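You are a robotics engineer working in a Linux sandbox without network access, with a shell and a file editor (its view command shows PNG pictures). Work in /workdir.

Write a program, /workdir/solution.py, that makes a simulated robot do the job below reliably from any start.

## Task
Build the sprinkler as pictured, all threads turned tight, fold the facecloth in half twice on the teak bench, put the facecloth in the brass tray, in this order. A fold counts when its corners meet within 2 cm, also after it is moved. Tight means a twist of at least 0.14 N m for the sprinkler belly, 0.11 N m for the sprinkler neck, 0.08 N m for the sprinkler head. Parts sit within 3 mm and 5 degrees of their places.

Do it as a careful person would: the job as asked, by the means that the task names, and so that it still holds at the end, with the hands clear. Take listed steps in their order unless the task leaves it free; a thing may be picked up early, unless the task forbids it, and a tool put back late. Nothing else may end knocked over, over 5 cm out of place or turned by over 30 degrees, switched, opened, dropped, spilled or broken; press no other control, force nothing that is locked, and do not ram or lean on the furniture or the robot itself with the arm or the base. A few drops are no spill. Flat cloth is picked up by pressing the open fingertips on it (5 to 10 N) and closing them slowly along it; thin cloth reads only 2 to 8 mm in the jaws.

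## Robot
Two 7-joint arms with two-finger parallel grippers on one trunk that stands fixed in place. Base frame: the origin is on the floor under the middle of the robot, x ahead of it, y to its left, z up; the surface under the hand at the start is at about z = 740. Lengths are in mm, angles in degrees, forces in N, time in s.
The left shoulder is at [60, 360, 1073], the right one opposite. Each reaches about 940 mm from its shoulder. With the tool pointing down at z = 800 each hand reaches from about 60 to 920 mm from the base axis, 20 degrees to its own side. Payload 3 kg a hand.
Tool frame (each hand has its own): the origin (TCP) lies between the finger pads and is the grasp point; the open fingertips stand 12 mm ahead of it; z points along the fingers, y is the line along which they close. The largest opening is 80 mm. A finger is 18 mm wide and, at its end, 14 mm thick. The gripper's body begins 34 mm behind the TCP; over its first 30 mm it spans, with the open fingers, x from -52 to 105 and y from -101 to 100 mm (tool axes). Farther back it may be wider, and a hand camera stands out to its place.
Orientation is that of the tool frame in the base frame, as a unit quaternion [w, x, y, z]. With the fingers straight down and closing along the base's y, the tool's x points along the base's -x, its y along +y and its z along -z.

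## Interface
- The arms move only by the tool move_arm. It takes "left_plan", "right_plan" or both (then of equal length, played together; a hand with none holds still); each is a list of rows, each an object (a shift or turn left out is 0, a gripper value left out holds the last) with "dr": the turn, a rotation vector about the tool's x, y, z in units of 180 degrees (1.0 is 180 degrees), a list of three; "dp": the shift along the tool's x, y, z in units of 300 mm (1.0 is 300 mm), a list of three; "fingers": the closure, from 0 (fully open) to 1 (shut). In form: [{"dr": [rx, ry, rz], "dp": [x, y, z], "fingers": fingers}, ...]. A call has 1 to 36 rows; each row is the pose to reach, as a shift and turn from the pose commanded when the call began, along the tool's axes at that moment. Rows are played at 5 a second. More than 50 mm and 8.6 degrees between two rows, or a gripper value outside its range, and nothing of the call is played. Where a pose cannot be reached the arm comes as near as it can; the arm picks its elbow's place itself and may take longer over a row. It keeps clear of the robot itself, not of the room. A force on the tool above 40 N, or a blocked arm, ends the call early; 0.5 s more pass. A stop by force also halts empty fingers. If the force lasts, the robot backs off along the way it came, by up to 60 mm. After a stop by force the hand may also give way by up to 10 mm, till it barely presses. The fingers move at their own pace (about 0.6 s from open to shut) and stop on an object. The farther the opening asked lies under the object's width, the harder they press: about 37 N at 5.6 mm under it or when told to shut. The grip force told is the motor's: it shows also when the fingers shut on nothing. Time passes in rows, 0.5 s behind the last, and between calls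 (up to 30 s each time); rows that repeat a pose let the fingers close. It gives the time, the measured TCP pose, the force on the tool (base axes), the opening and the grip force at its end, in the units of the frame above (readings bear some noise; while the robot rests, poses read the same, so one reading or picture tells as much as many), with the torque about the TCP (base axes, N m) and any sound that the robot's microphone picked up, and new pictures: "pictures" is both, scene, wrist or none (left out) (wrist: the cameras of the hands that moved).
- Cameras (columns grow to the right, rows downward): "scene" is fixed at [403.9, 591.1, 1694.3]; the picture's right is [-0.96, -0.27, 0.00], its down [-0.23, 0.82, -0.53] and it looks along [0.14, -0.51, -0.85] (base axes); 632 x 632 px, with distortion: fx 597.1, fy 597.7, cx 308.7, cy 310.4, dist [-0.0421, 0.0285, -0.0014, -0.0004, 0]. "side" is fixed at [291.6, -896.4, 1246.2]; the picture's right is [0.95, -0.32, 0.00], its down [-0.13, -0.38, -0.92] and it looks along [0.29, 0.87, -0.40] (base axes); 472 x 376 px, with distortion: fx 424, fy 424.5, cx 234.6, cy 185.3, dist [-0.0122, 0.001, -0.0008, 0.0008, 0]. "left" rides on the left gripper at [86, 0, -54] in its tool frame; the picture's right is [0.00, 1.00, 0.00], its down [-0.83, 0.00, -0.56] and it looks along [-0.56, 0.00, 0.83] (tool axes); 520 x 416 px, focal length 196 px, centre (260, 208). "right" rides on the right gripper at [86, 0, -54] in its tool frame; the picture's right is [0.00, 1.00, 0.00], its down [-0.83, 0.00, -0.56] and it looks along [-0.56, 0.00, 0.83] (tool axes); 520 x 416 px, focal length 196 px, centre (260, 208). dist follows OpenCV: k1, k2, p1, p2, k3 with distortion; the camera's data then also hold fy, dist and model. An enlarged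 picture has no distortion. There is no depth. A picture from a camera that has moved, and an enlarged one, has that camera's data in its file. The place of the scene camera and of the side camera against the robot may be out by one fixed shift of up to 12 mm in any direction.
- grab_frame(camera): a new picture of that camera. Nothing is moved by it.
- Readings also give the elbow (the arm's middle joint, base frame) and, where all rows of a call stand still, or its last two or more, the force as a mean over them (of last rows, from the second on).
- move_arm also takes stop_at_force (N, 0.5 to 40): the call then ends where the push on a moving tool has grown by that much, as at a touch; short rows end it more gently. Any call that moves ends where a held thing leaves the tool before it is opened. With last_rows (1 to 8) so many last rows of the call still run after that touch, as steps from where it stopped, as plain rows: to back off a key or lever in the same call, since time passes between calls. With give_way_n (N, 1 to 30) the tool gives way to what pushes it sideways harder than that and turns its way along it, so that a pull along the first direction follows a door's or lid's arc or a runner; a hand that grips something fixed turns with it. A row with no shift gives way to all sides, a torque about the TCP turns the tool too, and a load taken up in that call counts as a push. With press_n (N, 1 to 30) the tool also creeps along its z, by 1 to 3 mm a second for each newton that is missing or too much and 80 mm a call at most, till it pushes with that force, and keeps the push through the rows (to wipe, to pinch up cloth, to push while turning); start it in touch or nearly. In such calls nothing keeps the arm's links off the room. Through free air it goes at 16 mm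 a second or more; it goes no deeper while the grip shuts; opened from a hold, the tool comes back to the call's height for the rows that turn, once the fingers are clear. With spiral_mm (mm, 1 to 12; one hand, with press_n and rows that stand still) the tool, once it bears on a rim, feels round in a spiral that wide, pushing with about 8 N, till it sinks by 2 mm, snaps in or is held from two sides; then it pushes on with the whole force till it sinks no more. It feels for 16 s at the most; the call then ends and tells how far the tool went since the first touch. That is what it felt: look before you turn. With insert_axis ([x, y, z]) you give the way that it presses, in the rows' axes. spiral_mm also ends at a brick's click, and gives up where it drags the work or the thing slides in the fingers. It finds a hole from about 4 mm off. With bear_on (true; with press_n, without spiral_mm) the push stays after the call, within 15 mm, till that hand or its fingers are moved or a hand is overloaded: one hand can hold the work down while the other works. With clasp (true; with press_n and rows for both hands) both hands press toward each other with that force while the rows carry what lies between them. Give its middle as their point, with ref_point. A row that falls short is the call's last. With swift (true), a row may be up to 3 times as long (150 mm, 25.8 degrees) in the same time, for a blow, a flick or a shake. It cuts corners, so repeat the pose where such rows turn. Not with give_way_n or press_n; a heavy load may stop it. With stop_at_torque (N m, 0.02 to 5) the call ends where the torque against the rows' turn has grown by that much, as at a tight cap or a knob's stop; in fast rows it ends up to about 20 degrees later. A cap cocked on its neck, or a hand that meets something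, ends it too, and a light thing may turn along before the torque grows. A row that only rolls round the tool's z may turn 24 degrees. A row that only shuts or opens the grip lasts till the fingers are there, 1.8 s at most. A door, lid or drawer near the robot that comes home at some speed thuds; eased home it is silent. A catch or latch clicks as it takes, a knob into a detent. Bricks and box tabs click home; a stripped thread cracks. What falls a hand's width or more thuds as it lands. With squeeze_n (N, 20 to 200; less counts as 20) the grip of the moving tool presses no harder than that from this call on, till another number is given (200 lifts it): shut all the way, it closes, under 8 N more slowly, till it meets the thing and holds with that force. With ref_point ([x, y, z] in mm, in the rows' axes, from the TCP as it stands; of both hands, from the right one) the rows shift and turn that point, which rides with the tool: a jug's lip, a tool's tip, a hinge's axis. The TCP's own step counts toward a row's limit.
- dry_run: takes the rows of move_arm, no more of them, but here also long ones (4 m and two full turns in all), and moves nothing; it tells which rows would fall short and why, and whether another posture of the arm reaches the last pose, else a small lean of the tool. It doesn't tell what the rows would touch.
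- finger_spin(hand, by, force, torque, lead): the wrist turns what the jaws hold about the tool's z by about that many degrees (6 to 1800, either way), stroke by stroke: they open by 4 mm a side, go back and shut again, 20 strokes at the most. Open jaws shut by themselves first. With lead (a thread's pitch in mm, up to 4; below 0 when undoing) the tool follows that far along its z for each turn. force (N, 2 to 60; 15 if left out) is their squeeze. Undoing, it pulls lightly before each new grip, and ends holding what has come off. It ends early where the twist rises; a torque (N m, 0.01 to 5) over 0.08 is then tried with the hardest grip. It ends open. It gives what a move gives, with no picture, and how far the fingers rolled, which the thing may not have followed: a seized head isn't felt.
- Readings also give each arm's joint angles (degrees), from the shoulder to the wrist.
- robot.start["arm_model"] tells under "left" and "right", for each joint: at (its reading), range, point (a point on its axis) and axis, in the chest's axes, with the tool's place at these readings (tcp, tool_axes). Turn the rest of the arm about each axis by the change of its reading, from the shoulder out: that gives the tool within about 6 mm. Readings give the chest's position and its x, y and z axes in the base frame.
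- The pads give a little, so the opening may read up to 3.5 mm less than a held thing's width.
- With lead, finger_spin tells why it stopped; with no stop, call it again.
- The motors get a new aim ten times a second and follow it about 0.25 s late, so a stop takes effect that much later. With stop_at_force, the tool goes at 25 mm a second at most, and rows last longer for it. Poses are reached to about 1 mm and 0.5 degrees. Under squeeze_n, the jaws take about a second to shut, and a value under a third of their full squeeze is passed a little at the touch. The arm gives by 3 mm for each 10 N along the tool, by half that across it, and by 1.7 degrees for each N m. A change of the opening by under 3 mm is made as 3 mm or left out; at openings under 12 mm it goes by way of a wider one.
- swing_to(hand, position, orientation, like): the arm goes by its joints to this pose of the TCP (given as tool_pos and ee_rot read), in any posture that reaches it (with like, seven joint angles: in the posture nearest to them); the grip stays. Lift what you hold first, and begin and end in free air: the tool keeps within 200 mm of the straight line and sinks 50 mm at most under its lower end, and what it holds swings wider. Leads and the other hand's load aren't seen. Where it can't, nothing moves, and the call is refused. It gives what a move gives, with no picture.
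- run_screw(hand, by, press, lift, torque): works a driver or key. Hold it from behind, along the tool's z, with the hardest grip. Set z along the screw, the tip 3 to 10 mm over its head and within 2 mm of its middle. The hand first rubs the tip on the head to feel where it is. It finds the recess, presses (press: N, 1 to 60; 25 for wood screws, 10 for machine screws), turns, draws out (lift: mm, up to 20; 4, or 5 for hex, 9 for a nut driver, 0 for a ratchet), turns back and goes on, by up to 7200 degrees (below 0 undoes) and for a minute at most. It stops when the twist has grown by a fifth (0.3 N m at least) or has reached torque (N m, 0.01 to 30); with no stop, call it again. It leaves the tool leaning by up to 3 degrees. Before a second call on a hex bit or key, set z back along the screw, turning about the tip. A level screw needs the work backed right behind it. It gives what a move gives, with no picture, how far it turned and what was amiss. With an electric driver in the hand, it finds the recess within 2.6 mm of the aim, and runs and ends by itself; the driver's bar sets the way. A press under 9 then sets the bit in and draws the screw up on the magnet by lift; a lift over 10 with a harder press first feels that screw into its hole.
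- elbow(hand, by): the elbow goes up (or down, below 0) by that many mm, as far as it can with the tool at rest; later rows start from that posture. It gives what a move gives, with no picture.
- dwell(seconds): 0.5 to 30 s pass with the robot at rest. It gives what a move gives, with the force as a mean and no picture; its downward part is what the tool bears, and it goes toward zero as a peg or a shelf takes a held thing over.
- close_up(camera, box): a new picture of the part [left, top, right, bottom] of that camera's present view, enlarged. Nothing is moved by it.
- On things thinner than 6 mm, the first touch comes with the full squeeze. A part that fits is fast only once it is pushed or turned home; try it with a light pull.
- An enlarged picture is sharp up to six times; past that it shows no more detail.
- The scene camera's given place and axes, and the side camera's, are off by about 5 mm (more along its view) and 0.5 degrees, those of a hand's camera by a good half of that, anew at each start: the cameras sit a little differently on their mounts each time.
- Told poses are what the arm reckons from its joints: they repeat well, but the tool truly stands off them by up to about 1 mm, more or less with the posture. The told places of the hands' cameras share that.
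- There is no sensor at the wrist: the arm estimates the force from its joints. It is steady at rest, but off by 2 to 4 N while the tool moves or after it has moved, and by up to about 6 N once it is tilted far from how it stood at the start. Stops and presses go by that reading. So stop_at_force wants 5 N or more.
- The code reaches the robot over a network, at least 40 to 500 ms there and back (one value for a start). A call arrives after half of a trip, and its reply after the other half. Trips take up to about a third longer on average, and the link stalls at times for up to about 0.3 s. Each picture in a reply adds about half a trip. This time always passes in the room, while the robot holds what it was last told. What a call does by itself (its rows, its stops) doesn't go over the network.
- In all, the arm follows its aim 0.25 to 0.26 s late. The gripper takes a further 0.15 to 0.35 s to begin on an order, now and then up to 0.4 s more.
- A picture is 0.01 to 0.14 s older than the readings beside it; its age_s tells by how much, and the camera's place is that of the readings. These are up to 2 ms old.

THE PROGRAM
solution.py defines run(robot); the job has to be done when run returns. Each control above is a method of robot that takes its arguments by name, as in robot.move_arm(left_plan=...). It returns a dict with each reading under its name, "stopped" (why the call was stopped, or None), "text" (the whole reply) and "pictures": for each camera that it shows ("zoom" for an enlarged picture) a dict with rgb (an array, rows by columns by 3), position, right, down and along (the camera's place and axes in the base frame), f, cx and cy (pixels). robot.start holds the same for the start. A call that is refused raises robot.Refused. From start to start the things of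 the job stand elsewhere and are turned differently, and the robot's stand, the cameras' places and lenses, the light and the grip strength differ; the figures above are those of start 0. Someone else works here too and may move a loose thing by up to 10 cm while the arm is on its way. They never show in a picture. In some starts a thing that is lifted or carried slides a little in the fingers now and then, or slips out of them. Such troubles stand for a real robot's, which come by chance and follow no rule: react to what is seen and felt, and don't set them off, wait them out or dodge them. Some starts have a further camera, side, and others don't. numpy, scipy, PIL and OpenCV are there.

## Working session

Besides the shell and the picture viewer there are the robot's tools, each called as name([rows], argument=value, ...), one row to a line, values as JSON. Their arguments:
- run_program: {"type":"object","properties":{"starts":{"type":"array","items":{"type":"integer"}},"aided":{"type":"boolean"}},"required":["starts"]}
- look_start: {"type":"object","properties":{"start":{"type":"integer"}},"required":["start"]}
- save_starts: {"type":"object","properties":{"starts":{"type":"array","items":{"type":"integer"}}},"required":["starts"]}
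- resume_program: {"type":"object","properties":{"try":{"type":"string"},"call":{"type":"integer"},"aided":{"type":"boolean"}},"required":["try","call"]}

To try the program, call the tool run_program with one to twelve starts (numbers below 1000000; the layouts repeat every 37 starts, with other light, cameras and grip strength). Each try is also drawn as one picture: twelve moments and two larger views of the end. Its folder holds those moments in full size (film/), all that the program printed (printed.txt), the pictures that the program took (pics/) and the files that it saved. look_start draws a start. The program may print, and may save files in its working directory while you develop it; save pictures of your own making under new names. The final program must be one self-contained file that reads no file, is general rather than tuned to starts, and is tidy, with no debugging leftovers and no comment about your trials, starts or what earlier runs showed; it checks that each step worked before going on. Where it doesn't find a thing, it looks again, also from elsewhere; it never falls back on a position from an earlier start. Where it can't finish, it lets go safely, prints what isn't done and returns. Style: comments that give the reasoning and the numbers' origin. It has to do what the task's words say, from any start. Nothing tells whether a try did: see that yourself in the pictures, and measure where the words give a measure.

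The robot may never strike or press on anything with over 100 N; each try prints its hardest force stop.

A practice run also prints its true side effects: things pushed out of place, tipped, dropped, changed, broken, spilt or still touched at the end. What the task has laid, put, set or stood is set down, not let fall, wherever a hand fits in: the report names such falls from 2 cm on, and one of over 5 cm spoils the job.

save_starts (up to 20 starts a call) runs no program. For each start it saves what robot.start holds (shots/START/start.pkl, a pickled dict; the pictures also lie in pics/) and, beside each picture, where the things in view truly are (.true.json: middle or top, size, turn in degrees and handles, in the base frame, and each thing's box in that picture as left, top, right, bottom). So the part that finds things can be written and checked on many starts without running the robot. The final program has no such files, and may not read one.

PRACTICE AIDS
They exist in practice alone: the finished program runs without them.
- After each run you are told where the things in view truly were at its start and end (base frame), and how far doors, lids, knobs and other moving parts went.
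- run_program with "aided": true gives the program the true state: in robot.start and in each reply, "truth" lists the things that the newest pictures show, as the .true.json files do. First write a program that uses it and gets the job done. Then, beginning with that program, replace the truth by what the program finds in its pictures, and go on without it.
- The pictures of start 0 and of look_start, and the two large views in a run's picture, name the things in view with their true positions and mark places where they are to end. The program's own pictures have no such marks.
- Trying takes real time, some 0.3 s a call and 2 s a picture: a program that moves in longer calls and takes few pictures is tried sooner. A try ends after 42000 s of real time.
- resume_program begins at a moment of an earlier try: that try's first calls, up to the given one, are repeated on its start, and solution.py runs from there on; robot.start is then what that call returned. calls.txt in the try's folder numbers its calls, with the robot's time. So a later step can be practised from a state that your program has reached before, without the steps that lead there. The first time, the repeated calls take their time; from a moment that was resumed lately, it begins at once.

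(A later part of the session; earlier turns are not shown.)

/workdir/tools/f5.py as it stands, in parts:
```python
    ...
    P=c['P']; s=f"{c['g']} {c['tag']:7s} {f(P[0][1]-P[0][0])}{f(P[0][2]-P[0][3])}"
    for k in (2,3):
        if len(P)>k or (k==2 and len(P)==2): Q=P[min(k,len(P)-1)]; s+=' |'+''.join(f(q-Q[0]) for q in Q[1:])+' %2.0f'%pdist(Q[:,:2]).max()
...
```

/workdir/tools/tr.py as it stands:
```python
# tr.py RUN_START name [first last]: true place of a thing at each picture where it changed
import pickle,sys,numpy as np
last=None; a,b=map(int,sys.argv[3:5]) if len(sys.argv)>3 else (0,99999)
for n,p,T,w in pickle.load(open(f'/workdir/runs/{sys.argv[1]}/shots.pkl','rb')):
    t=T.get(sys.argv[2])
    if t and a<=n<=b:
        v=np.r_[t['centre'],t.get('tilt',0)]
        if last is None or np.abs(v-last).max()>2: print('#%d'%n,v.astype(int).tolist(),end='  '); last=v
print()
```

run_program(starts=[1,6,7,8,13,14,15,16,21,26,32,33], aided=true)

```text
start 1: the program ran to its end; ended at 1322 s after 706 calls; force stops 0; side effects: none; picture: runs/064_start1/film.png
truly, at the start (base frame, mm): sprinkler foot middle [551.0, 244.0, 769.0], turned -90.0 degrees; sieve thimble middle [470.0, 436.0, 749.0], turned -124.0 degrees; petal collar middle [455.0, 320.0, 755.0], turned 81.0 degrees; sprinkler belly middle [651.0, 331.0, 776.0], turned -99.0 degrees; sprinkler neck middle [541.0, 331.0, 761.0], turned -41.0 degrees; sprinkler head middle [443.0, 373.0, 763.0], turned 63.0 degrees; facecloth middle [606.0, -326.0, 760.0], its own corners [[594.0, -219.0, 769.0], [684.0, -247.0, 743.0], [668.0, -283.0, 749.0], [483.0, -332.0, 747.0]], 28% lying open; teak bench top [733.0, 178.0, 740.0], turned -90.0 degrees; towel tray top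 [532.0, 71.0, 744.0], turned -89.0 degrees; sprinkler board middle [531.0, 306.0, 745.0], turned -90.0 degrees; brass tray middle [532.0, 71.0, 749.0], turned -89.0 degrees; sprinkler leaflet middle [878.0, 155.0, 873.0], turned -99.0 degrees
truly, at the end (base frame, mm): sprinkler foot middle [555.0, 239.0, 769.0], turned 171.0 degrees; petal collar middle [555.0, 240.0, 910.0], turned -4.0 degrees; sprinkler belly middle [555.0, 239.0, 816.0], turned -116.0 degrees; sprinkler neck middle [555.0, 239.0, 896.0], turned 131.0 degrees; sprinkler head middle [555.0, 239.0, 955.0], turned 140.0 degrees; facecloth middle [528.0, 66.0, 758.0], its own corners [[433.0, 125.0, 763.0], [427.0, 126.0, 756.0], [427.0, 115.0, 751.0], [436.0, 129.0, 747.0]], 26% lying open; teak bench top [733.0, 178.0, 740.0], turned -90.0 degrees; towel tray top [532.0, 71.0, 744.0], turned -89.0 degrees; brass tray middle [532.0, 71.0, 749.0], turned -89.0 degrees; sprinkler board middle [532.0, 306.0, 745.0], turned -90.0 degrees; sprinkler leaflet middle [878.0, 155.0, 873.0], turned -99.0 degrees
Sprinkler: the collar is not properly in the hand.
Done.

start 6: the program ran to its end; ended at 1245 s after 589 calls; force stops 1, the hardest at 40 N; side effects: none; picture: runs/064_start6/film.png
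truly, at the start (base frame, mm): sprinkler foot middle [455.0, 189.0, 769.0], turned -79.0 degrees; sieve thimble middle [414.0, 325.0, 762.0], turned -113.0 degrees; petal collar middle [330.0, 249.0, 751.0], turned -127.0 degrees; sprinkler belly middle [611.0, 78.0, 767.0], turned 135.0 degrees; sprinkler neck middle [508.0, 297.0, 761.0], turned -180.0 degrees; sprinkler head middle [368.0, 174.0, 763.0], turned 104.0 degrees; facecloth middle [554.0, -396.0, 761.0], its own corners [[540.0, -287.0, 768.0], [630.0, -316.0, 743.0], [617.0, -357.0, 747.0], [434.0, -398.0, 751.0]], 27% lying open; teak bench top [683.0, 128.0, 740.0], turned -90.0 degrees; towel tray top [488.0, -48.0, 744.0], turned -93.0 degrees; sprinkler board middle [488.0, 257.0, 745.0], turned -90.0 degrees; brass tray middle [488.0, -48.0, 749.0], turned -93.0 degrees; sprinkler leaflet middle [826.0, 209.0, 873.0], turned -88.0 degrees
truly, at the end (base frame, mm): sprinkler foot middle [458.0, 187.0, 769.0], turned 136.0 degrees; sieve thimble middle [457.0, 187.0, 850.0], turned -155.0 degrees; petal collar middle [458.0, 187.0, 910.0], turned 153.0 degrees; sprinkler belly middle [458.0, 187.0, 816.0], turned -10.0 degrees; sprinkler neck middle [458.0, 187.0, 896.0], turned -154.0 degrees; sprinkler head middle [458.0, 187.0, 955.0], turned -60.0 degrees; facecloth middle [486.0, -52.0, 757.0], its own corners [[401.0, 19.0, 760.0], [403.0, 27.0, 753.0], [415.0, 22.0, 753.0], [402.0, 25.0, 747.0]], 25% lying open; teak bench top [683.0, 128.0, 740.0], turned -90.0 degrees; towel tray top [488.0, -48.0, 744.0], turned -93.0 degrees; brass tray middle [488.0, -48.0, 749.0], turned -93.0 degrees; sprinkler board middle [488.0, 257.0, 745.0], turned -90.0 degrees; sprinkler leaflet middle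 [826.0, 209.0, 873.0], turned -88.0 degrees
Done.

start 7: the program ran to its end; ended at 1865 s after 913 calls; force stops 0; side effects: none; picture: runs/064_start7/film.png
truly, at the start (base frame, mm): sprinkler foot middle [630.0, 219.0, 769.0], turned -180.0 degrees; sieve thimble middle [385.0, 373.0, 762.0], turned 128.0 degrees; petal collar middle [467.0, 228.0, 755.0], turned -49.0 degrees; sprinkler belly middle [616.0, 307.0, 776.0], turned -50.0 degrees; sprinkler neck middle [540.0, 267.0, 761.0], turned -30.0 degrees; sprinkler head middle [459.0, 294.0, 763.0], turned 160.0 degrees; facecloth middle [685.0, -406.0, 760.0], its own corners [[686.0, -300.0, 769.0], [771.0, -332.0, 743.0], [745.0, -379.0, 750.0], [567.0, -401.0, 746.0]], 28% lying open; teak bench top [733.0, 128.0, 740.0], turned -90.0 degrees; towel tray top [499.0, 25.0, 744.0], turned -86.0 degrees; sprinkler board middle [532.0, 278.0, 745.0], turned -87.0 degrees; brass tray middle [499.0, 25.0, 749.0], turned -86.0 degrees; sprinkler leaflet middle [868.0, 131.0, 873.0], turned -101.0 degrees
truly, at the end (base frame, mm): sprinkler foot middle [632.0, 214.0, 769.0], turned -85.0 degrees; sieve thimble middle [632.0, 214.0, 850.0], turned -29.0 degrees; petal collar middle [632.0, 213.0, 910.0], turned -115.0 degrees; sprinkler belly middle [632.0, 214.0, 816.0], turned 57.0 degrees; sprinkler neck middle [632.0, 214.0, 896.0], turned 151.0 degrees; sprinkler head middle [459.0, 293.0, 763.0], turned 160.0 degrees; facecloth middle [685.0, -406.0, 760.0], its own corners [[686.0, -300.0, 769.0], [771.0, -332.0, 743.0], [745.0, -379.0, 750.0], [567.0, -401.0, 746.0]], 28% lying open; teak bench top [733.0, 128.0, 740.0], turned -90.0 degrees; towel tray top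 [499.0, 25.0, 744.0], turned -86.0 degrees; sprinkler board middle [533.0, 278.0, 745.0], turned -87.0 degrees
Sprinkler: stopped in row 15 (left hand): the held thing left the tool; the commanded pose is now the measured one.
Sprinkler: the collar was not seen.
Sprinkler: the collar was not seen.
Sprinkler: the collar was not seen.
Sprinkler: the collar was not seen.
Sprinkler: the collar was not seen.
Sprinkler: the collar was not seen.
Sprinkler: the collar was not seen.
Not done: the sprinkler (it lacks: collar, head), folding the facecloth, putting it in the tray.

start 8: the program ran to its end; ended at 1244 s after 667 calls; force stops 0; side effects: none; picture: runs/064_start8/film.png
truly, at the start (base frame, mm): sprinkler foot middle [486.0, 247.0, 769.0], turned 90.0 degrees; sieve thimble middle [304.0, 350.0, 752.0], turned -159.0 degrees; petal collar middle [567.0, 356.0, 755.0], turned -159.0 degrees; sprinkler belly middle [572.0, 251.0, 776.0], turned 172.0 degrees; sprinkler neck middle [457.0, 167.0, 761.0], turned -38.0 degrees; sprinkler head middle [296.0, 164.0, 753.0], turned 156.0 degrees; facecloth middle [590.0, -379.0, 761.0], its own corners [[573.0, -278.0, 772.0], [662.0, -291.0, 743.0], [643.0, -340.0, 749.0], [469.0, -396.0, 749.0]], 27% lying open; teak bench top [683.0, 128.0, 740.0], turned -90.0 degrees; towel tray top [524.0, -41.0, 744.0], turned -94.0 degrees; sprinkler leaflet middle [815.0, 180.0, 873.0], turned -83.0 degrees; sprinkler board middle [492.0, 269.0, 745.0], turned -88.0 degrees; brass tray middle [524.0, -41.0, 749.0], turned -94.0 degrees
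truly, at the end (base frame, mm): sprinkler foot middle [490.0, 243.0, 769.0], turned -81.0 degrees; sieve thimble middle [490.0, 243.0, 850.0], turned 8.0 degrees; petal collar middle [490.0, 244.0, 910.0], turned -68.0 degrees; sprinkler belly middle [490.0, 243.0, 816.0], turned 119.0 degrees; sprinkler neck middle [490.0, 243.0, 896.0], turned -59.0 degrees; sprinkler head middle [490.0, 243.0, 955.0], turned 137.0 degrees; facecloth middle [522.0, -44.0, 758.0], its own corners [[434.0, 23.0, 763.0], [431.0, 33.0, 749.0], [422.0, 15.0, 750.0], [434.0, 12.0, 747.0]], 26% lying open; teak bench top [683.0, 128.0, 740.0], turned -90.0 degrees; towel tray top [524.0, -41.0, 744.0], turned -94.0 degrees; brass tray middle [524.0, -41.0, 749.0], turned -94.0 degrees; sprinkler board middle [493.0, 269.0, 745.0], turned -88.0 degrees; sprinkler leaflet middle [815.0, 180.0, 873.0], turned -83.0 degrees
Done.

start 13: the program ran to its end; ended at 1341 s after 640 calls; force stops 0; side effects: none; picture: runs/064_start13/film.png
truly, at the start (base frame, mm): sprinkler foot middle [533.0, 267.0, 769.0], turned 115.0 degrees; sieve thimble middle [520.0, 433.0, 749.0], turned 151.0 degrees; petal collar middle [415.0, 264.0, 755.0], turned 97.0 degrees; sprinkler belly middle [582.0, 364.0, 786.0], turned -92.0 degrees; sprinkler neck middle [448.0, 344.0, 761.0], turned 107.0 degrees; sprinkler head middle [335.0, 294.0, 763.0], turned -123.0 degrees; facecloth middle [643.0, -323.0, 760.0], its own corners [[617.0, -225.0, 770.0], [701.0, -219.0, 743.0], [685.0, -282.0, 751.0], [527.0, -353.0, 748.0]], 29% lying open; teak bench top [683.0, 178.0, 740.0], turned -90.0 degrees; towel tray top [504.0, -3.0, 744.0], turned -99.0 degrees; sprinkler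 leaflet middle [816.0, 163.0, 873.0], turned -94.0 degrees; brass tray middle [504.0, -3.0, 749.0], turned -99.0 degrees; sprinkler board middle [480.0, 312.0, 745.0], turned -92.0 degrees
truly, at the end (base frame, mm): sprinkler foot middle [540.0, 262.0, 769.0], turned 50.0 degrees; sieve thimble middle [540.0, 262.0, 850.0], turned -23.0 degrees; petal collar middle [540.0, 262.0, 910.0], turned 46.0 degrees; sprinkler belly middle [540.0, 262.0, 816.0], turned 69.0 degrees; sprinkler neck middle [540.0, 262.0, 896.0], turned -161.0 degrees; sprinkler head middle [540.0, 262.0, 955.0], turned -140.0 degrees; facecloth middle [501.0, -7.0, 756.0], its own corners [[420.0, 72.0, 765.0], [418.0, 80.0, 757.0], [423.0, 74.0, 752.0], [425.0, 74.0, 747.0]], 27% lying open; teak bench top [683.0, 178.0, 740.0], turned -90.0 degrees; towel tray top [504.0, -3.0, 744.0], turned -99.0 degrees; brass tray middle [504.0, -3.0, 749.0], turned -99.0 degrees; sprinkler board middle [481.0, 312.0, 745.0], turned -92.0 degrees; sprinkler leaflet middle [816.0, 163.0, 873.0], turned -94.0 degrees
Sprinkler: the hand touched something on its way to the belly.
Done.

start 14: the program ran to its end; ended at 1387 s after 651 calls; force stops 0; side effects: none; picture: runs/064_start14/film.png
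truly, at the start (base frame, mm): sprinkler foot middle [462.0, 251.0, 769.0], turned -90.0 degrees; sieve thimble middle [580.0, 442.0, 749.0], turned 4.0 degrees; petal collar middle [513.0, 415.0, 755.0], turned -90.0 degrees; sprinkler belly middle [563.0, 300.0, 776.0], turned -6.0 degrees; sprinkler neck middle [473.0, 328.0, 761.0], turned 127.0 degrees; sprinkler head middle [369.0, 316.0, 763.0], turned -176.0 degrees; facecloth middle [594.0, -295.0, 760.0], its own corners [[556.0, -202.0, 774.0], [646.0, -187.0, 743.0], [640.0, -252.0, 777.0], [477.0, -335.0, 747.0]], 30% lying open; teak bench top [633.0, 178.0, 740.0], turned -90.0 degrees; towel tray top [456.0, 7.0, 744.0], turned -91.0 degrees; sprinkler leaflet middle [762.0, 120.0, 873.0], turned -90.0 degrees; sprinkler board middle [441.0, 313.0, 745.0], turned -90.0 degrees; brass tray middle [456.0, 7.0, 749.0], turned -91.0 degrees
truly, at the end (base frame, mm): sprinkler foot middle [468.0, 250.0, 769.0], turned 140.0 degrees; sieve thimble middle [468.0, 250.0, 850.0], turned 137.0 degrees; petal collar middle [468.0, 250.0, 910.0], turned 55.0 degrees; sprinkler belly middle [468.0, 250.0, 816.0], turned 115.0 degrees; sprinkler neck middle [468.0, 250.0, 896.0], turned 108.0 degrees; sprinkler head middle [468.0, 250.0, 955.0], turned -169.0 degrees; facecloth middle [448.0, 6.0, 755.0], its own corners [[346.0, 65.0, 756.0], [357.0, 63.0, 765.0], [359.0, 72.0, 747.0], [350.0, 67.0, 750.0]], 26% lying open; teak bench top [633.0, 178.0, 740.0], turned -90.0 degrees; towel tray top [456.0, 7.0, 744.0], turned -91.0 degrees; brass tray middle [456.0, 7.0, 749.0], turned -91.0 degrees; sprinkler board middle [442.0, 312.0, 745.0], turned -90.0 degrees; sprinkler leaflet middle [762.0, 120.0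, 873.0], turned -90.0 degrees
Done.

start 15: the program ran to its end; ended at 1412 s after 677 calls; force stops 0; side effects: none; picture: runs/064_start15/film.png
truly, at the start (base frame, mm): sprinkler foot middle [458.0, 245.0, 769.0], turned -90.0 degrees; sieve thimble middle [331.0, 338.0, 762.0], turned -111.0 degrees; petal collar middle [296.0, 260.0, 755.0], turned -155.0 degrees; sprinkler belly middle [523.0, 353.0, 776.0], turned -72.0 degrees; sprinkler neck middle [424.0, 340.0, 761.0], turned -31.0 degrees; sprinkler head middle [368.0, 438.0, 752.0], turned 132.0 degrees; facecloth middle [593.0, -316.0, 760.0], its own corners [[546.0, -213.0, 763.0], [635.0, -211.0, 743.0], [632.0, -261.0, 753.0], [490.0, -341.0, 743.0]], 28% lying open; teak bench top [633.0, 178.0, 740.0], turned -90.0 degrees; towel tray top [424.0, 50.0, 744.0], turned -93.0 degrees; sprinkler leaflet middle [736.0, 172.0, 873.0], turned -92.0 degrees; sprinkler board middle [438.0, 307.0, 745.0], turned -90.0 degrees; brass tray middle [424.0, 50.0, 749.0], turned -93.0 degrees
truly, at the end (base frame, mm): sprinkler foot middle [469.0, 245.0, 769.0], turned -63.0 degrees; sieve thimble middle [469.0, 245.0, 850.0], turned -90.0 degrees; petal collar middle [469.0, 246.0, 910.0], turned -21.0 degrees; sprinkler belly middle [469.0, 245.0, 816.0], turned 172.0 degrees; sprinkler neck middle [469.0, 245.0, 896.0], turned 3.0 degrees; sprinkler head middle [469.0, 245.0, 955.0], turned -34.0 degrees; facecloth middle [416.0, 49.0, 756.0], its own corners [[317.0, 107.0, 757.0], [323.0, 104.0, 767.0], [325.0, 116.0, 747.0], [314.0, 106.0, 747.0]], 26% lying open; teak bench top [633.0, 178.0, 740.0], turned -90.0 degrees; towel tray top [424.0, 50.0, 744.0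], turned -93.0 degrees; brass tray middle [424.0, 50.0, 749.0], turned -93.0 degrees; sprinkler leaflet middle [736.0, 172.0, 873.0], turned -92.0 degrees; sprinkler board middle [439.0, 307.0, 745.0], turned -90.0 degrees
Done.

start 16: the program ran to its end; ended at 1681 s after 829 calls; force stops 0; side effects: none; picture: runs/064_start16/film.png
truly, at the start (base frame, mm): sprinkler foot middle [445.0, 194.0, 769.0], turned -90.0 degrees; sieve thimble middle [354.0, 310.0, 762.0], turned -123.0 degrees; petal collar middle [349.0, 164.0, 755.0], turned -148.0 degrees; sprinkler belly middle [471.0, 320.0, 776.0], turned 66.0 degrees; sprinkler neck middle [515.0, 213.0, 765.0], turned -154.0 degrees; sprinkler head middle [278.0, 408.0, 753.0], turned 52.0 degrees; facecloth middle [566.0, -425.0, 760.0], its own corners [[510.0, -325.0, 763.0], [603.0, -316.0, 743.0], [597.0, -358.0, 751.0], [468.0, -459.0, 743.0]], 28% lying open; teak bench top [633.0, 128.0, 740.0], turned -90.0 degrees; towel tray top [457.0, -3.0, 744.0], turned -95.0 degrees; sprinkler leaflet middle [772.0, 159.0, 873.0], turned -100.0 degrees; brass tray middle [457.0, -3.0, 749.0], turned -95.0 degrees; sprinkler board middle [424.0, 256.0, 745.0], turned -90.0 degrees
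truly, at the end (base frame, mm): sprinkler foot middle [459.0, 191.0, 769.0], turned 171.0 degrees; sieve thimble middle [459.0, 192.0, 850.0], turned -164.0 degrees; petal collar middle [459.0, 192.0, 910.0], turned -103.0 degrees; sprinkler belly middle [459.0, 191.0, 816.0], turned -128.0 degrees; sprinkler neck middle [459.0, 191.0, 896.0], turned -98.0 degrees; sprinkler head middle [459.0, 191.0, 955.0], turned 114.0 degrees; facecloth middle [453.0, -8.0, 755.0], its own corners [[351.0, 52.0, 755.0], [361.0, 54.0, 766.0], [364.0, 56.0, 747.0], [355.0, 51.0, 748.0]], 26% lying open; teak bench top [633.0, 128.0, 740.0], turned -90.0 degrees; towel tray top [457.0, -3.0, 744.0], turned -95.0 degrees; brass tray middle [457.0, -3.0, 749.0], turned -95.0 degrees; sprinkler leaflet middle [772.0, 159.0, 873.0], turned -100.0 degrees; sprinkler board middle [425.0, 256.0, 745.0], turned -90.0 degrees
Sprinkler: there was no clear way.
Sprinkler: the head has moved.
Done.

start 21: the program ran to its end; ended at 1437 s after 667 calls; force stops 0; side effects: none; picture: runs/064_start21/film.png
truly, at the start (base frame, mm): sprinkler foot middle [495.0, 368.0, 769.0], turned -75.0 degrees; sieve thimble middle [437.0, 447.0, 762.0], turned -19.0 degrees; petal collar middle [511.0, 445.0, 755.0], turned -129.0 degrees; sprinkler belly middle [583.0, 423.0, 776.0], turned 159.0 degrees; sprinkler neck middle [578.0, 344.0, 763.0], turned 157.0 degrees; sprinkler head middle [403.0, 326.0, 763.0], turned 52.0 degrees; facecloth middle [681.0, -278.0, 761.0], its own corners [[667.0, -171.0, 768.0], [755.0, -194.0, 743.0], [740.0, -242.0, 747.0], [563.0, -284.0, 746.0]], 27% lying open; teak bench top [683.0, 228.0, 740.0], turned -90.0 degrees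; towel tray top [480.0, 93.0, 744.0], turned -90.0 degrees; sprinkler board middle [488.0, 357.0, 745.0], turned -90.0 degrees; brass tray middle [480.0, 93.0, 749.0], turned -90.0 degrees; sprinkler leaflet middle [829.0, 282.0, 873.0], turned -86.0 degrees
truly, at the end (base frame, mm): sprinkler foot middle [498.0, 364.0, 769.0], turned -169.0 degrees; sieve thimble middle [498.0, 364.0, 850.0], turned 138.0 degrees; petal collar middle [499.0, 364.0, 910.0], turned -100.0 degrees; sprinkler belly middle [498.0, 364.0, 816.0], turned 35.0 degrees; sprinkler neck middle [498.0, 364.0, 896.0], turned -63.0 degrees; sprinkler head middle [498.0, 364.0, 955.0], turned 136.0 degrees; facecloth middle [469.0, 87.0, 756.0], its own corners [[379.0, 145.0, 766.0], [363.0, 132.0, 760.0], [359.0, 126.0, 751.0], [366.0, 142.0, 747.0]], 27% lying open; teak bench top [683.0, 228.0, 740.0], turned -90.0 degrees; towel tray top [480.0, 93.0, 744.0], turned -90.0 degrees; brass tray middle [480.0, 93.0, 749.0], turned -90.0 degrees; sprinkler board middle [488.0, 357.0, 745.0], turned -90.0 degrees; sprinkler leaflet middle [829.0, 282.0, 873.0], turned -86.0 degrees
Done.

start 26: the program ran to its end; ended at 2048 s after 947 calls; force stops 0; side effects: sprinkler collar on the floor; picture: runs/064_start26/film.png
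truly, at the start (base frame, mm): sprinkler foot middle [468.0, 315.0, 769.0], turned -66.0 degrees; sieve thimble middle [350.0, 293.0, 762.0], turned -140.0 degrees; petal collar middle [287.0, 273.0, 754.0], turned -174.0 degrees; sprinkler belly middle [523.0, 421.0, 776.0], turned 29.0 degrees; sprinkler neck middle [407.0, 420.0, 761.0], turned 130.0 degrees; sprinkler head middle [350.0, 369.0, 763.0], turned 36.0 degrees; facecloth middle [538.0, -324.0, 760.0], its own corners [[498.0, -231.0, 775.0], [592.0, -218.0, 743.0], [579.0, -277.0, 765.0], [425.0, -359.0, 745.0]], 31% lying open; teak bench top [633.0, 228.0, 740.0], turned -90.0 degrees; towel tray top [455.0, 68.0, 744.0], turned -78.0 degrees; sprinkler board middle [426.0, 376.0, 745.0], turned -82.0 degrees; sprinkler leaflet middle [778.0, 191.0, 873.0], turned -83.0 degrees; brass tray middle [455.0, 68.0, 749.0], turned -78.0 degrees
truly, at the end (base frame, mm): sprinkler foot middle [465.0, 320.0, 769.0], turned 125.0 degrees; sieve thimble middle [465.0, 320.0, 850.0], turned 11.0 degrees; petal collar middle [266.0, 144.0, 15.0], turned 82.0 degrees; sprinkler belly middle [465.0, 320.0, 816.0], turned 159.0 degrees; sprinkler neck middle [465.0, 320.0, 896.0], turned -130.0 degrees; sprinkler head middle [351.0, 369.0, 763.0], turned 36.0 degrees; facecloth middle [538.0, -324.0, 760.0], its own corners [[498.0, -231.0, 775.0], [592.0, -218.0, 743.0], [579.0, -277.0, 765.0], [425.0, -359.0, 745.0]], 31% lying open; teak bench top [633.0, 228.0, 740.0], turned -90.0 degrees; towel tray top [455.0, 68.0, 744.0], turned -78.0 degrees; sprinkler board middle [426.0, 376.0, 745.0], turned -82.0 degrees
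Sprinkler: something was in the way.
Sprinkler: stopped in row 5 (left hand): the held thing left the tool; the commanded pose is now the measured one.
Sprinkler: the collar was not seen.
Sprinkler: the collar was not seen.
Sprinkler: the collar was not seen.
Sprinkler: the collar was not seen.
Sprinkler: the collar was not seen.
Sprinkler: the collar was not seen.
Sprinkler: the collar was not seen.
Not done: the sprinkler (it lacks: collar, head), folding the facecloth, putting it in the tray.

start 32: the program ran to its end; ended at 1802 s after 895 calls; force stops 0; side effects: none; picture: runs/064_start32/film.png
truly, at the start (base frame, mm): sprinkler foot middle [497.0, 190.0, 769.0], turned 62.0 degrees; sieve thimble middle [395.0, 361.0, 762.0], turned -160.0 degrees; petal collar middle [339.0, 168.0, 755.0], turned 40.0 degrees; sprinkler belly middle [525.0, 286.0, 776.0], turned -98.0 degrees; sprinkler neck middle [441.0, 327.0, 804.0], turned -94.0 degrees; sprinkler head middle [351.0, 282.0, 763.0], turned -100.0 degrees; facecloth middle [569.0, -425.0, 760.0], its own corners [[542.0, -322.0, 761.0], [627.0, -328.0, 743.0], [614.0, -379.0, 750.0], [454.0, -451.0, 750.0]], 27% lying open; teak bench top [633.0, 128.0, 740.0], turned -90.0 degrees; towel tray top [453.0, -14.0, 744.0], turned -98.0 degrees; sprinkler leaflet middle [782.0, 193.0, 873.0], turned -93.0 degrees; sprinkler board middle [431.0, 260.0, 745.0], turned -94.0 degrees; brass tray middle [453.0, -14.0, 749.0], turned -98.0 degrees
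truly, at the end (base frame, mm): sprinkler foot middle [494.0, 187.0, 769.0], turned -77.0 degrees; sieve thimble middle [494.0, 187.0, 850.0], turned 87.0 degrees; petal collar middle [495.0, 187.0, 910.0], turned 166.0 degrees; sprinkler belly middle [494.0, 187.0, 816.0], turned -46.0 degrees; sprinkler neck middle [494.0, 187.0, 896.0], turned 81.0 degrees; sprinkler head middle [494.0, 187.0, 955.0], turned 133.0 degrees; facecloth middle [449.0, -16.0, 758.0], its own corners [[345.0, 34.0, 747.0], [345.0, 38.0, 751.0], [349.0, 42.0, 757.0], [370.0, 52.0, 764.0]], 25% lying open; teak bench top [633.0, 128.0, 740.0], turned -90.0 degrees; towel tray top [453.0, -14.0, 744.0], turned -98.0 degrees; brass tray middle [453.0, -14.0, 749.0], turned -98.0 degrees; sprinkler leaflet middle [782.0, 193.0, 873.0], turned -93.0 degrees; sprinkler board middle [432.0, 260.0, 745.0], turned -94.0 degrees
Sprinkler: the head is not properly in the hand.
Sprinkler: the head is not on its seat.
Facecloth: the scoop missed a layer.
Facecloth: it did not hang by a corner.
Facecloth: it did not hang by a corner.
Done.

start 33: the program ran to its end; ended at 1586 s after 802 calls; force stops 0; side effects: none; picture: runs/064_start33/film.png
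truly, at the start (base frame, mm): sprinkler foot middle [576.0, 265.0, 769.0], turned -83.0 degrees; sieve thimble middle [452.0, 320.0, 762.0], turned -57.0 degrees; petal collar middle [473.0, 401.0, 755.0], turned 18.0 degrees; sprinkler belly middle [642.0, 347.0, 776.0], turned -148.0 degrees; sprinkler neck middle [528.0, 336.0, 761.0], turned -158.0 degrees; sprinkler head middle [383.0, 328.0, 753.0], turned -9.0 degrees; facecloth middle [646.0, -309.0, 760.0], its own corners [[599.0, -214.0, 764.0], [684.0, -203.0, 743.0], [682.0, -251.0, 760.0], [540.0, -345.0, 750.0]], 28% lying open; teak bench top [733.0, 178.0, 740.0], turned -90.0 degrees; towel tray top [539.0, 34.0, 744.0], turned -87.0 degrees; sprinkler board middle [548.0, 324.0, 745.0], turned -83.0 degrees; brass tray middle [539.0, 34.0, 749.0], turned -87.0 degrees; sprinkler leaflet middle [894.0, 208.0, 873.0], turned -77.0 degrees
truly, at the end (base frame, mm): sprinkler foot middle [582.0, 266.0, 769.0], turned -79.0 degrees; sieve thimble middle [582.0, 266.0, 850.0], turned 67.0 degrees; petal collar middle [582.0, 266.0, 910.0], turned 102.0 degrees; sprinkler belly middle [582.0, 266.0, 816.0], turned 19.0 degrees; sprinkler neck middle [582.0, 266.0, 896.0], turned 80.0 degrees; sprinkler head middle [582.0, 266.0, 955.0], turned -176.0 degrees; facecloth middle [539.0, 32.0, 756.0], its own corners [[440.0, 86.0, 765.0], [433.0, 82.0, 754.0], [441.0, 86.0, 752.0], [446.0, 93.0, 747.0]], 26% lying open; teak bench top [733.0, 178.0, 740.0], turned -90.0 degrees; towel tray top [539.0, 34.0, 744.0], turned -87.0 degrees; brass tray middle [539.0, 34.0, 749.0], turned -87.0 degrees; sprinkler board middle [548.0, 324.0, 745.0], turned -83.0 degrees; sprinkler leaflet middle [894.0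, 208.0, 873.0], turned -77.0 degrees
Facecloth: a part of it had turned over.
Facecloth: it did not hang by a corner.
Facecloth: it did not hang by a corner.
Facecloth: its halves fell the wrong way round.
Done.
```

```bash
cd /workdir; cd tools; sed -i 's/for k in (2,3):/for k in (2,3,4):/' f5.py; python3 f5.py 064; cd ..; for s in 8 21 32; do echo == $s; grep -E "piece|scooped|lifted|pinched right 78|left behind" runs/064_start$s/log.txt | tail -10 | cut -c1-150; done
```

```text
A 1#648   ( -3, 17)(-17, -6) |( -6,  4)(-12, -3)( -3, -1) 12 |( -9, 13)( -8,  3)( -3,  3) 16 |(-10, 14)( -9,  3)( -3,  4) 17 8.8 14 DONE
A 13#582  ( -4, -2)(-14,  0) |( -6, -4)(-14, -9)( -4, -6) 17 |( -1, -1)( -7, -5)( -4,  1)  9 |( -2,  0)( -8, -5)( -4,  2)  9 8 14.3 DONE
A 21#609  ( -4, 10)(-18, -2) |( -6,  5)( -6, -2)( 11, -7) 21 |( -7, 14)( -3,  8)( 12, -2) 25 |( -9, 15)( -4, 10)( 13, -2) 28 7.5 13.4 DONE
A 32#654  ( -2,  4)(-15, -3) 5.4 the scoop missed a
A 32#836  ( -1, -1)(-18, -4) |( -3, -3)(  0, -6)( 15, -3) 18 |(  1, -5)(  3, -8)( 24,-21) 32 |( -1, -4)(  3, -8)( 24,-18) 30 8.4 12.2 DONE
A 33#744  (  0,  7)(-15, -3) |( -3,  0)(-15,  0)( -5,  0) 15 |( -6,  5)(-13,  9)( -6,  6) 16 |( -6,  7)(-14, 10)( -7,  7) 17 8.7 15.2 DONE
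A 6#529   ( -2,  4)(-15, -5) |( -4,  0)(-16, -4)( -5,  3) 16 |( 15,  1)(  3, -3)(  2,  6) 15 |( 14,  2)(  1, -2)(  0,  6) 15 6.7 13.3 DONE
A 8#608   ( -6, -1)(-15, -7) |( -7, -5)( -7,-12)( -1, -3) 14 |(-12, -3)( -3,-20)(  0,-11) 20 |(-13, -2)( -4,-21)( -1,-11) 21 6.5 14.6 DONE
B 14#594  ( -1, -6)(-14,  3) |( -3, -6)(-10, -2)(  1,  1) 11 |(  1,  4)( -5,  6)(  0,  9)  9 |( -9,  5)(-13,  7)( -2,  9) 15 8.5 13.7 DONE
B 15#619  ( -1, -8)(-16, -6) |( -2, -7)( -6, -9)(  0, -2) 11 |( -8, 11)( -3,  8)(  0, 12) 14 |(-11, 10)( -8,  9)( -2, 12) 15 8.8 15.5 DONE
B 16#771  (  2, -7)(-13,  4) |( -1, -6)(-10, -4)( -1, -4) 11 |( -8,  4)(-11,  4)( -2,  2) 12 |( -9,  5)(-13,  4)( -3,  2) 14 8.6 14.3 DONE
B 33#521  (  1, -5)(-16,  6) |(  0, -5)( -1,  5)(  8,  3) 11 8.2 a part of it had t
== 8
1191 #638   piece [[-0 -0] [195 -1] [-9 142.6] [195 142]] 1 L [195 204] W [142.6 143] rough 1.2
1191 #638    T piece [[4 5 23] [-2 -4 10] [-2 3 7] [5 8 3]] max 14 open 0.27 top 41
1204 #642   pinched right 78 z 21.3 -2.4 w 14.6 q6 50.4
1204 #643    T scooped [[37 2 39] [45 -5 23] [58 10 17] [59 16 13]] max 26 open 0.23 top 61
1207 #645   left behind 0
1207 #646    T lifted [[95 3 161] [103 -4 146] [117 9 140] [118 16 135]] max 27 open 0.13 top 179
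1227 #655   piece [[-0 8] [192 5] [-14 137] [195 148]] 1 L [192 209] W [129 143] rough 1.2
1227 #655    T piece [[2 14 23] [-1 5 9] [-10 22 9] [2 25 7]] max 20 open 0.26 top 51
1236 #661   piece [[1 2] [193 1] [-15 129] [194 144]] 1 L [192 209] W [127 143] rough 1.3
1236 #661    T piece [[1 5 23] [-2 -5 9] [-11 14 10] [2 16 7]] max 21 open 0.26 top 50
== 21
1375 #638   piece [[-0 -0] [198 -0.51] [9 149] [197 143]] 0.96 L [198 188] W [149 143.5] rough 1.4
1375 #638    T piece [[15 4 24] [-2 9 17] [-2 16 4] [4 11 3]] max 21 open 0.28 top 37
1388 #642   pinched right 78 z 21.3 0.97 w 13.4 q6 46.7
1388 #643    T scooped [[61 1 60] [55 9 29] [57 17 20] [59 15 18]] max 17 open 0.23 top 68
1392 #645   left behind 0
1392 #646    T lifted [[119 2 178] [112 10 148] [116 18 138] [117 17 136]] max 16 open 0.13 top 179
1416 #655   piece [[-11 13] [180 -8] [2 156] [194 137]] 0.98 L [191 192] W [143 145] rough 1.4
1416 #655    T piece [[-1 20 30] [-16 30 20] [-20 36 10] [-13 22 7]] max 25 open 0.27 top 43
1426 #661   piece [[-5 5] [190 -2] [-1 146] [193 142]] 0.98 L [195 194] W [141 144] rough 1.4
1426 #661    T piece [[8 6 26] [-9 18 20] [-14 23 11] [-5 8 7]] max 28 open 0.27 top 43
== 32
1741 #866   piece [[-0 -1] [201 -1] [-0 139] [199 141]] 1 L [201 199] W [140 142] rough 1.2
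1741 #866    T piece [[3 9 3] [-0 6 8] [3 3 17] [18 6 31]] max 18 open 0.27 top 45
1755 #870   pinched right 78 z 21.3 0.47 w 12.2 q6 47.6
1755 #871    T scooped [[60 15 10] [57 7 24] [43 3 44] [60 6 59]] max 21 open 0.24 top 63
1758 #873   left behind 0
1758 #874    T lifted [[117 13 131] [114 6 145] [100 1 164] [118 4 179]] max 21 open 0.13 top 180
1784 #883   piece [[-8 15] [188 -5] [8 149] [199 142]] 0.99 L [196 191] W [134 147] rough 1.2
1784 #883    T piece [[-13 40 7] [-12 35 10] [-10 32 23] [11 19 29]] max 32 open 0.24 top 45
1793 #889   piece [[-2 4] [194 -1] [6 137] [196 144]] 1 L [196 190] W [133 145] rough 1.2
1793 #889    T piece [[-7 23 7] [-8 19 11] [-4 15 17] [17 5 24]] max 31 open 0.25 top 43
```

```bash
cd /workdir && for s in 7 26; do echo == $s; grep -v "out of reach, appr" runs/064_start$s/log.txt | grep -m2 -B14 -A6 "held thing left" | cut -c1-190; python3 tools/tr.py 064_start$s collar | head -20; done
```

```text
== 7
 432 #241   inserted neck [0 0] [0.01 0.17 0.29 -0.28 -0.15 0.17] [1.3 -0.4 -0.2]
 437 #243     stroke [0.8 0 4.9 -240 0.21 -0.51] 12.4 -0.09
 449 #250     stroke [1.3 0.2 3.7 -240.5 0.55 -0.45] 12.4 -0.07
 461 #257     stroke [1.3 1 2.1 -240.2 0.17 -0.29] 12.4 -0.14
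 473 #264     stroke [0.3 0.1 1.2 -240.5 0.37 -0.13] 12.4 -0.09
 486 #271     stroke [1 -1.2 0.3 -240.2 0.17 -0.29] 12.4 0.05
 498 #282     twist {} -0.05 [-0.1 -0.04 -0.04 -0.06 -0.01 -0.04] 919.6 28.4
 503 #288     twist {} -0.05 [-0.04 -0.03 -0.02 -0.02 -0.1 -0.08] 919.7 28.4
 514 #300     twist {'press_n': 15} 0.19 [0.24 0.16 0.18 0.24 0.18 0.16] 919.1 12.4
 529 #309   stack foot[633 213 850] t0 az-88 err[0.96 -0.55 0.2]/0 200 [0.52 0.56 0.56]
 529 #309   inspect neck[633 213 896] t0 az35 err[0.95 -0.65 0.29]/0 0.53 [-0.01 -0.09 0.1]
 541 #316   study collar[467 227 755] t1 az-34 err[0.41 -0.99 0.43]/0 0.6
 545 #320   check collar [-0.23 -0 -0.14] 0.53
 553 #323   took collar 28.4 29 [-0.07 -0.2 -0.13 -0.03 0.32 -0.06]
 563 #327    ! [stopped in row 15 (left hand): the held thing left the tool; the commanded pose is now the measured one]
 563 #327 PRINT Sprinkler: stopped in row 15 (left hand): the held thing left the tool; the commanded pose is now the measured one.
 583 #355   layout 334 779.5
 583 #355   found foot[634 214 850] t0 az-97 err[1.8 0.03 -0.45]/0 0.49
 583 #355   found head[460 293 763] t0 az54 err[0.73 -0.14 -0.34]/0 0.68
 583 #355   found collar[350 81 752] t79 az-177 err[-281.7 -131.7 -158.3]/0 0.29
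 627 #362   study collar[364 70 748] t99 az-175 err[-267.7 -143.5 -161.8]/0 0.14
 644 #370   hunt collar[349 81 751] t0 az11 err[-283.2 -132.1 -158.6]/0 0.08
#5 [467, 228, 755, 0]  #326 [633, 213, 972, 1]  #334 [632, 213, 910, 0]  
== 26
 168 #76     stroke [0 0.3 3.5 -240 -0.17 -0.66] 19.1 -0.04
 181 #83     stroke [0.1 0.8 2.5 -240.5 -0.03 -0.27] 19.1 -0.08
 194 #90     stroke [0.8 0.8 1.8 -240.5 -0.26 -0.33] 19.1 -0.18
 208 #97     stroke [0.1 0.3 0 -240.5 0.22 -0.33] 19.1 -0.05
 221 #104     stroke [1.2 0 -3 -240.2 -0 -0.38] 19.5 0.2
 234 #115     twist {} -0.1 [-0.1 -0.01 -0.11 -0.16 -0.11 -0.13] 849.8 35.5
 241 #121     twist {} -0.07 [-0.1 -0.03 -0.02 -0.1 -0.11 -0.06] 849.7 35.5
 254 #133     twist {'press_n': 15} 0.12 [0.05 -0.06 -0.05 0.27 0.3 0.24] 846.4 19.3
 270 #142   stack foot[469 318 801] t0 az-40 err[0.47 0.91 0.2]/0 102 [0.57 0.62 0.59]
 270 #142   inspect belly[469 318 816] t0 az-5 err[0.48 0.84 0.24]/0 0.58 [0.02 -0.07 0.04]
 285 #151   study thimble[351 293 762] t0 az-100 err[0.59 0.11 0.4]/0 0.54
 285 #154   move [[[351.3 293.6 769.3 34.6 7 0] 19.8 33.8] [429.5 626.3 759 -54.1 7 0]]
 295 #157   check thimble [-0.3 0.52 0] 0.44
 303 #160   took thimble 18.3 19.8 [0.11 -0.5 -0.05 -0.06 -0.14 -0.03]
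 311 #163    ! [stopped in row 11 (left hand): the held thing left the tool; the commanded pose is now the measured one]
 311 #163 PRINT Sprinkler: something was in the way.
 336 #191   layout 234 881
 336 #191   found foot[470 318 801] t0 az-98 err[1.2 1.1 0.25]/0 0.67
 336 #191   found neck[409 421 760] t96 az131 err[0.63 0.6 -0.64]/96 0.59
 336 #191   found head[351 370 763] t0 az112 err[0.46 1.1 0.42]/0 0.71
 336 #191   found collar[287 274 753] t41 az-171 err[0.21 0.75 0.34]/42 0.65
--
 569 #288     stroke [0.8 0.2 1.9 -240.8 0.8 -0.06] 12.4 -0.02
 582 #295     stroke [0.9 0.2 0.8 -240.4 0.49 0.22] 12.4 -0.1
 596 #302     stroke [0 -0.5 -0.2 -240.5 1.1 0.02] 12.2 0.07
 610 #313     twist {} -0.03 [-0.06 -0.03 -0.06 0.01 -0.03 -0.01] 920.3 28.1
 616 #319     twist {} -0.09 [0 0 -0.12 -0.12 -0.17 -0.11] 920.6 28.1
 630 #331     twist {'press_n': 15} 0.06 [0.09 0.01 0.09 -0.01 0.1 0.08] 918.4 12.4
 636 #337     twist {'press_n': 15} 0.06 [0 0.04 -0.02 0.06 0.19 0.1] 917.5 12.4
 642 #343     twist {'press_n': 15} 0.1 [0.14 0.14 -0.01 0.11 0.1 0.13] 917.6 12.2
 662 #353   stack foot[465 321 850] t0 az-43 err[-0.19 0.78 0.1]/0 200 [0.57 0.59 0.54]
 662 #353   inspect neck[465 321 896] t0 az-21 err[-0.14 0.71 0.2]/0 0.56 [0.05 -0.07 0.1]
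 683 #364   study collar[286 274 753] t39 az-171 err[0.35 0.28 0.36]/39 0.59
 683 #367   move [[[278.8 273.1 763.1 8.9 28 0] 28.8 42.8] [465.4 554.2 760.6 116 51.6 0]]
 699 #370   check collar [-0.16 0.1 0.07] 0.56
 708 #373   took collar 28.6 28.8 [0.08 -0.6 0.33 -0.2 0.11 -0.19]
 709 #374    ! [stopped in row 5 (left hand): the held thing left the tool; the commanded pose is now the measured one]
 709 #374 PRINT Sprinkler: stopped in row 5 (left hand): the held thing left the tool; the commanded pose is now the measured one.
 710 #375    ! [heard: thud]
 736 #403   layout 234 881
 736 #403   found foot[465 321 850] t0 az26 err[0.2 1.2 0.48]/0 0.6
 736 #403   found head[351 370 763] t0 az80 err[0.28 1 0.26]/0 0.67
 736 #403   found collar[289 267 751] t95 az11 err[23 123 736.1]/90 0.21
#7 [287, 273, 754, 45]  #138 [287, 273, 753, 42]  #348 [286, 274, 753, 39]  #382 [266, 144, 15, 90]  
```

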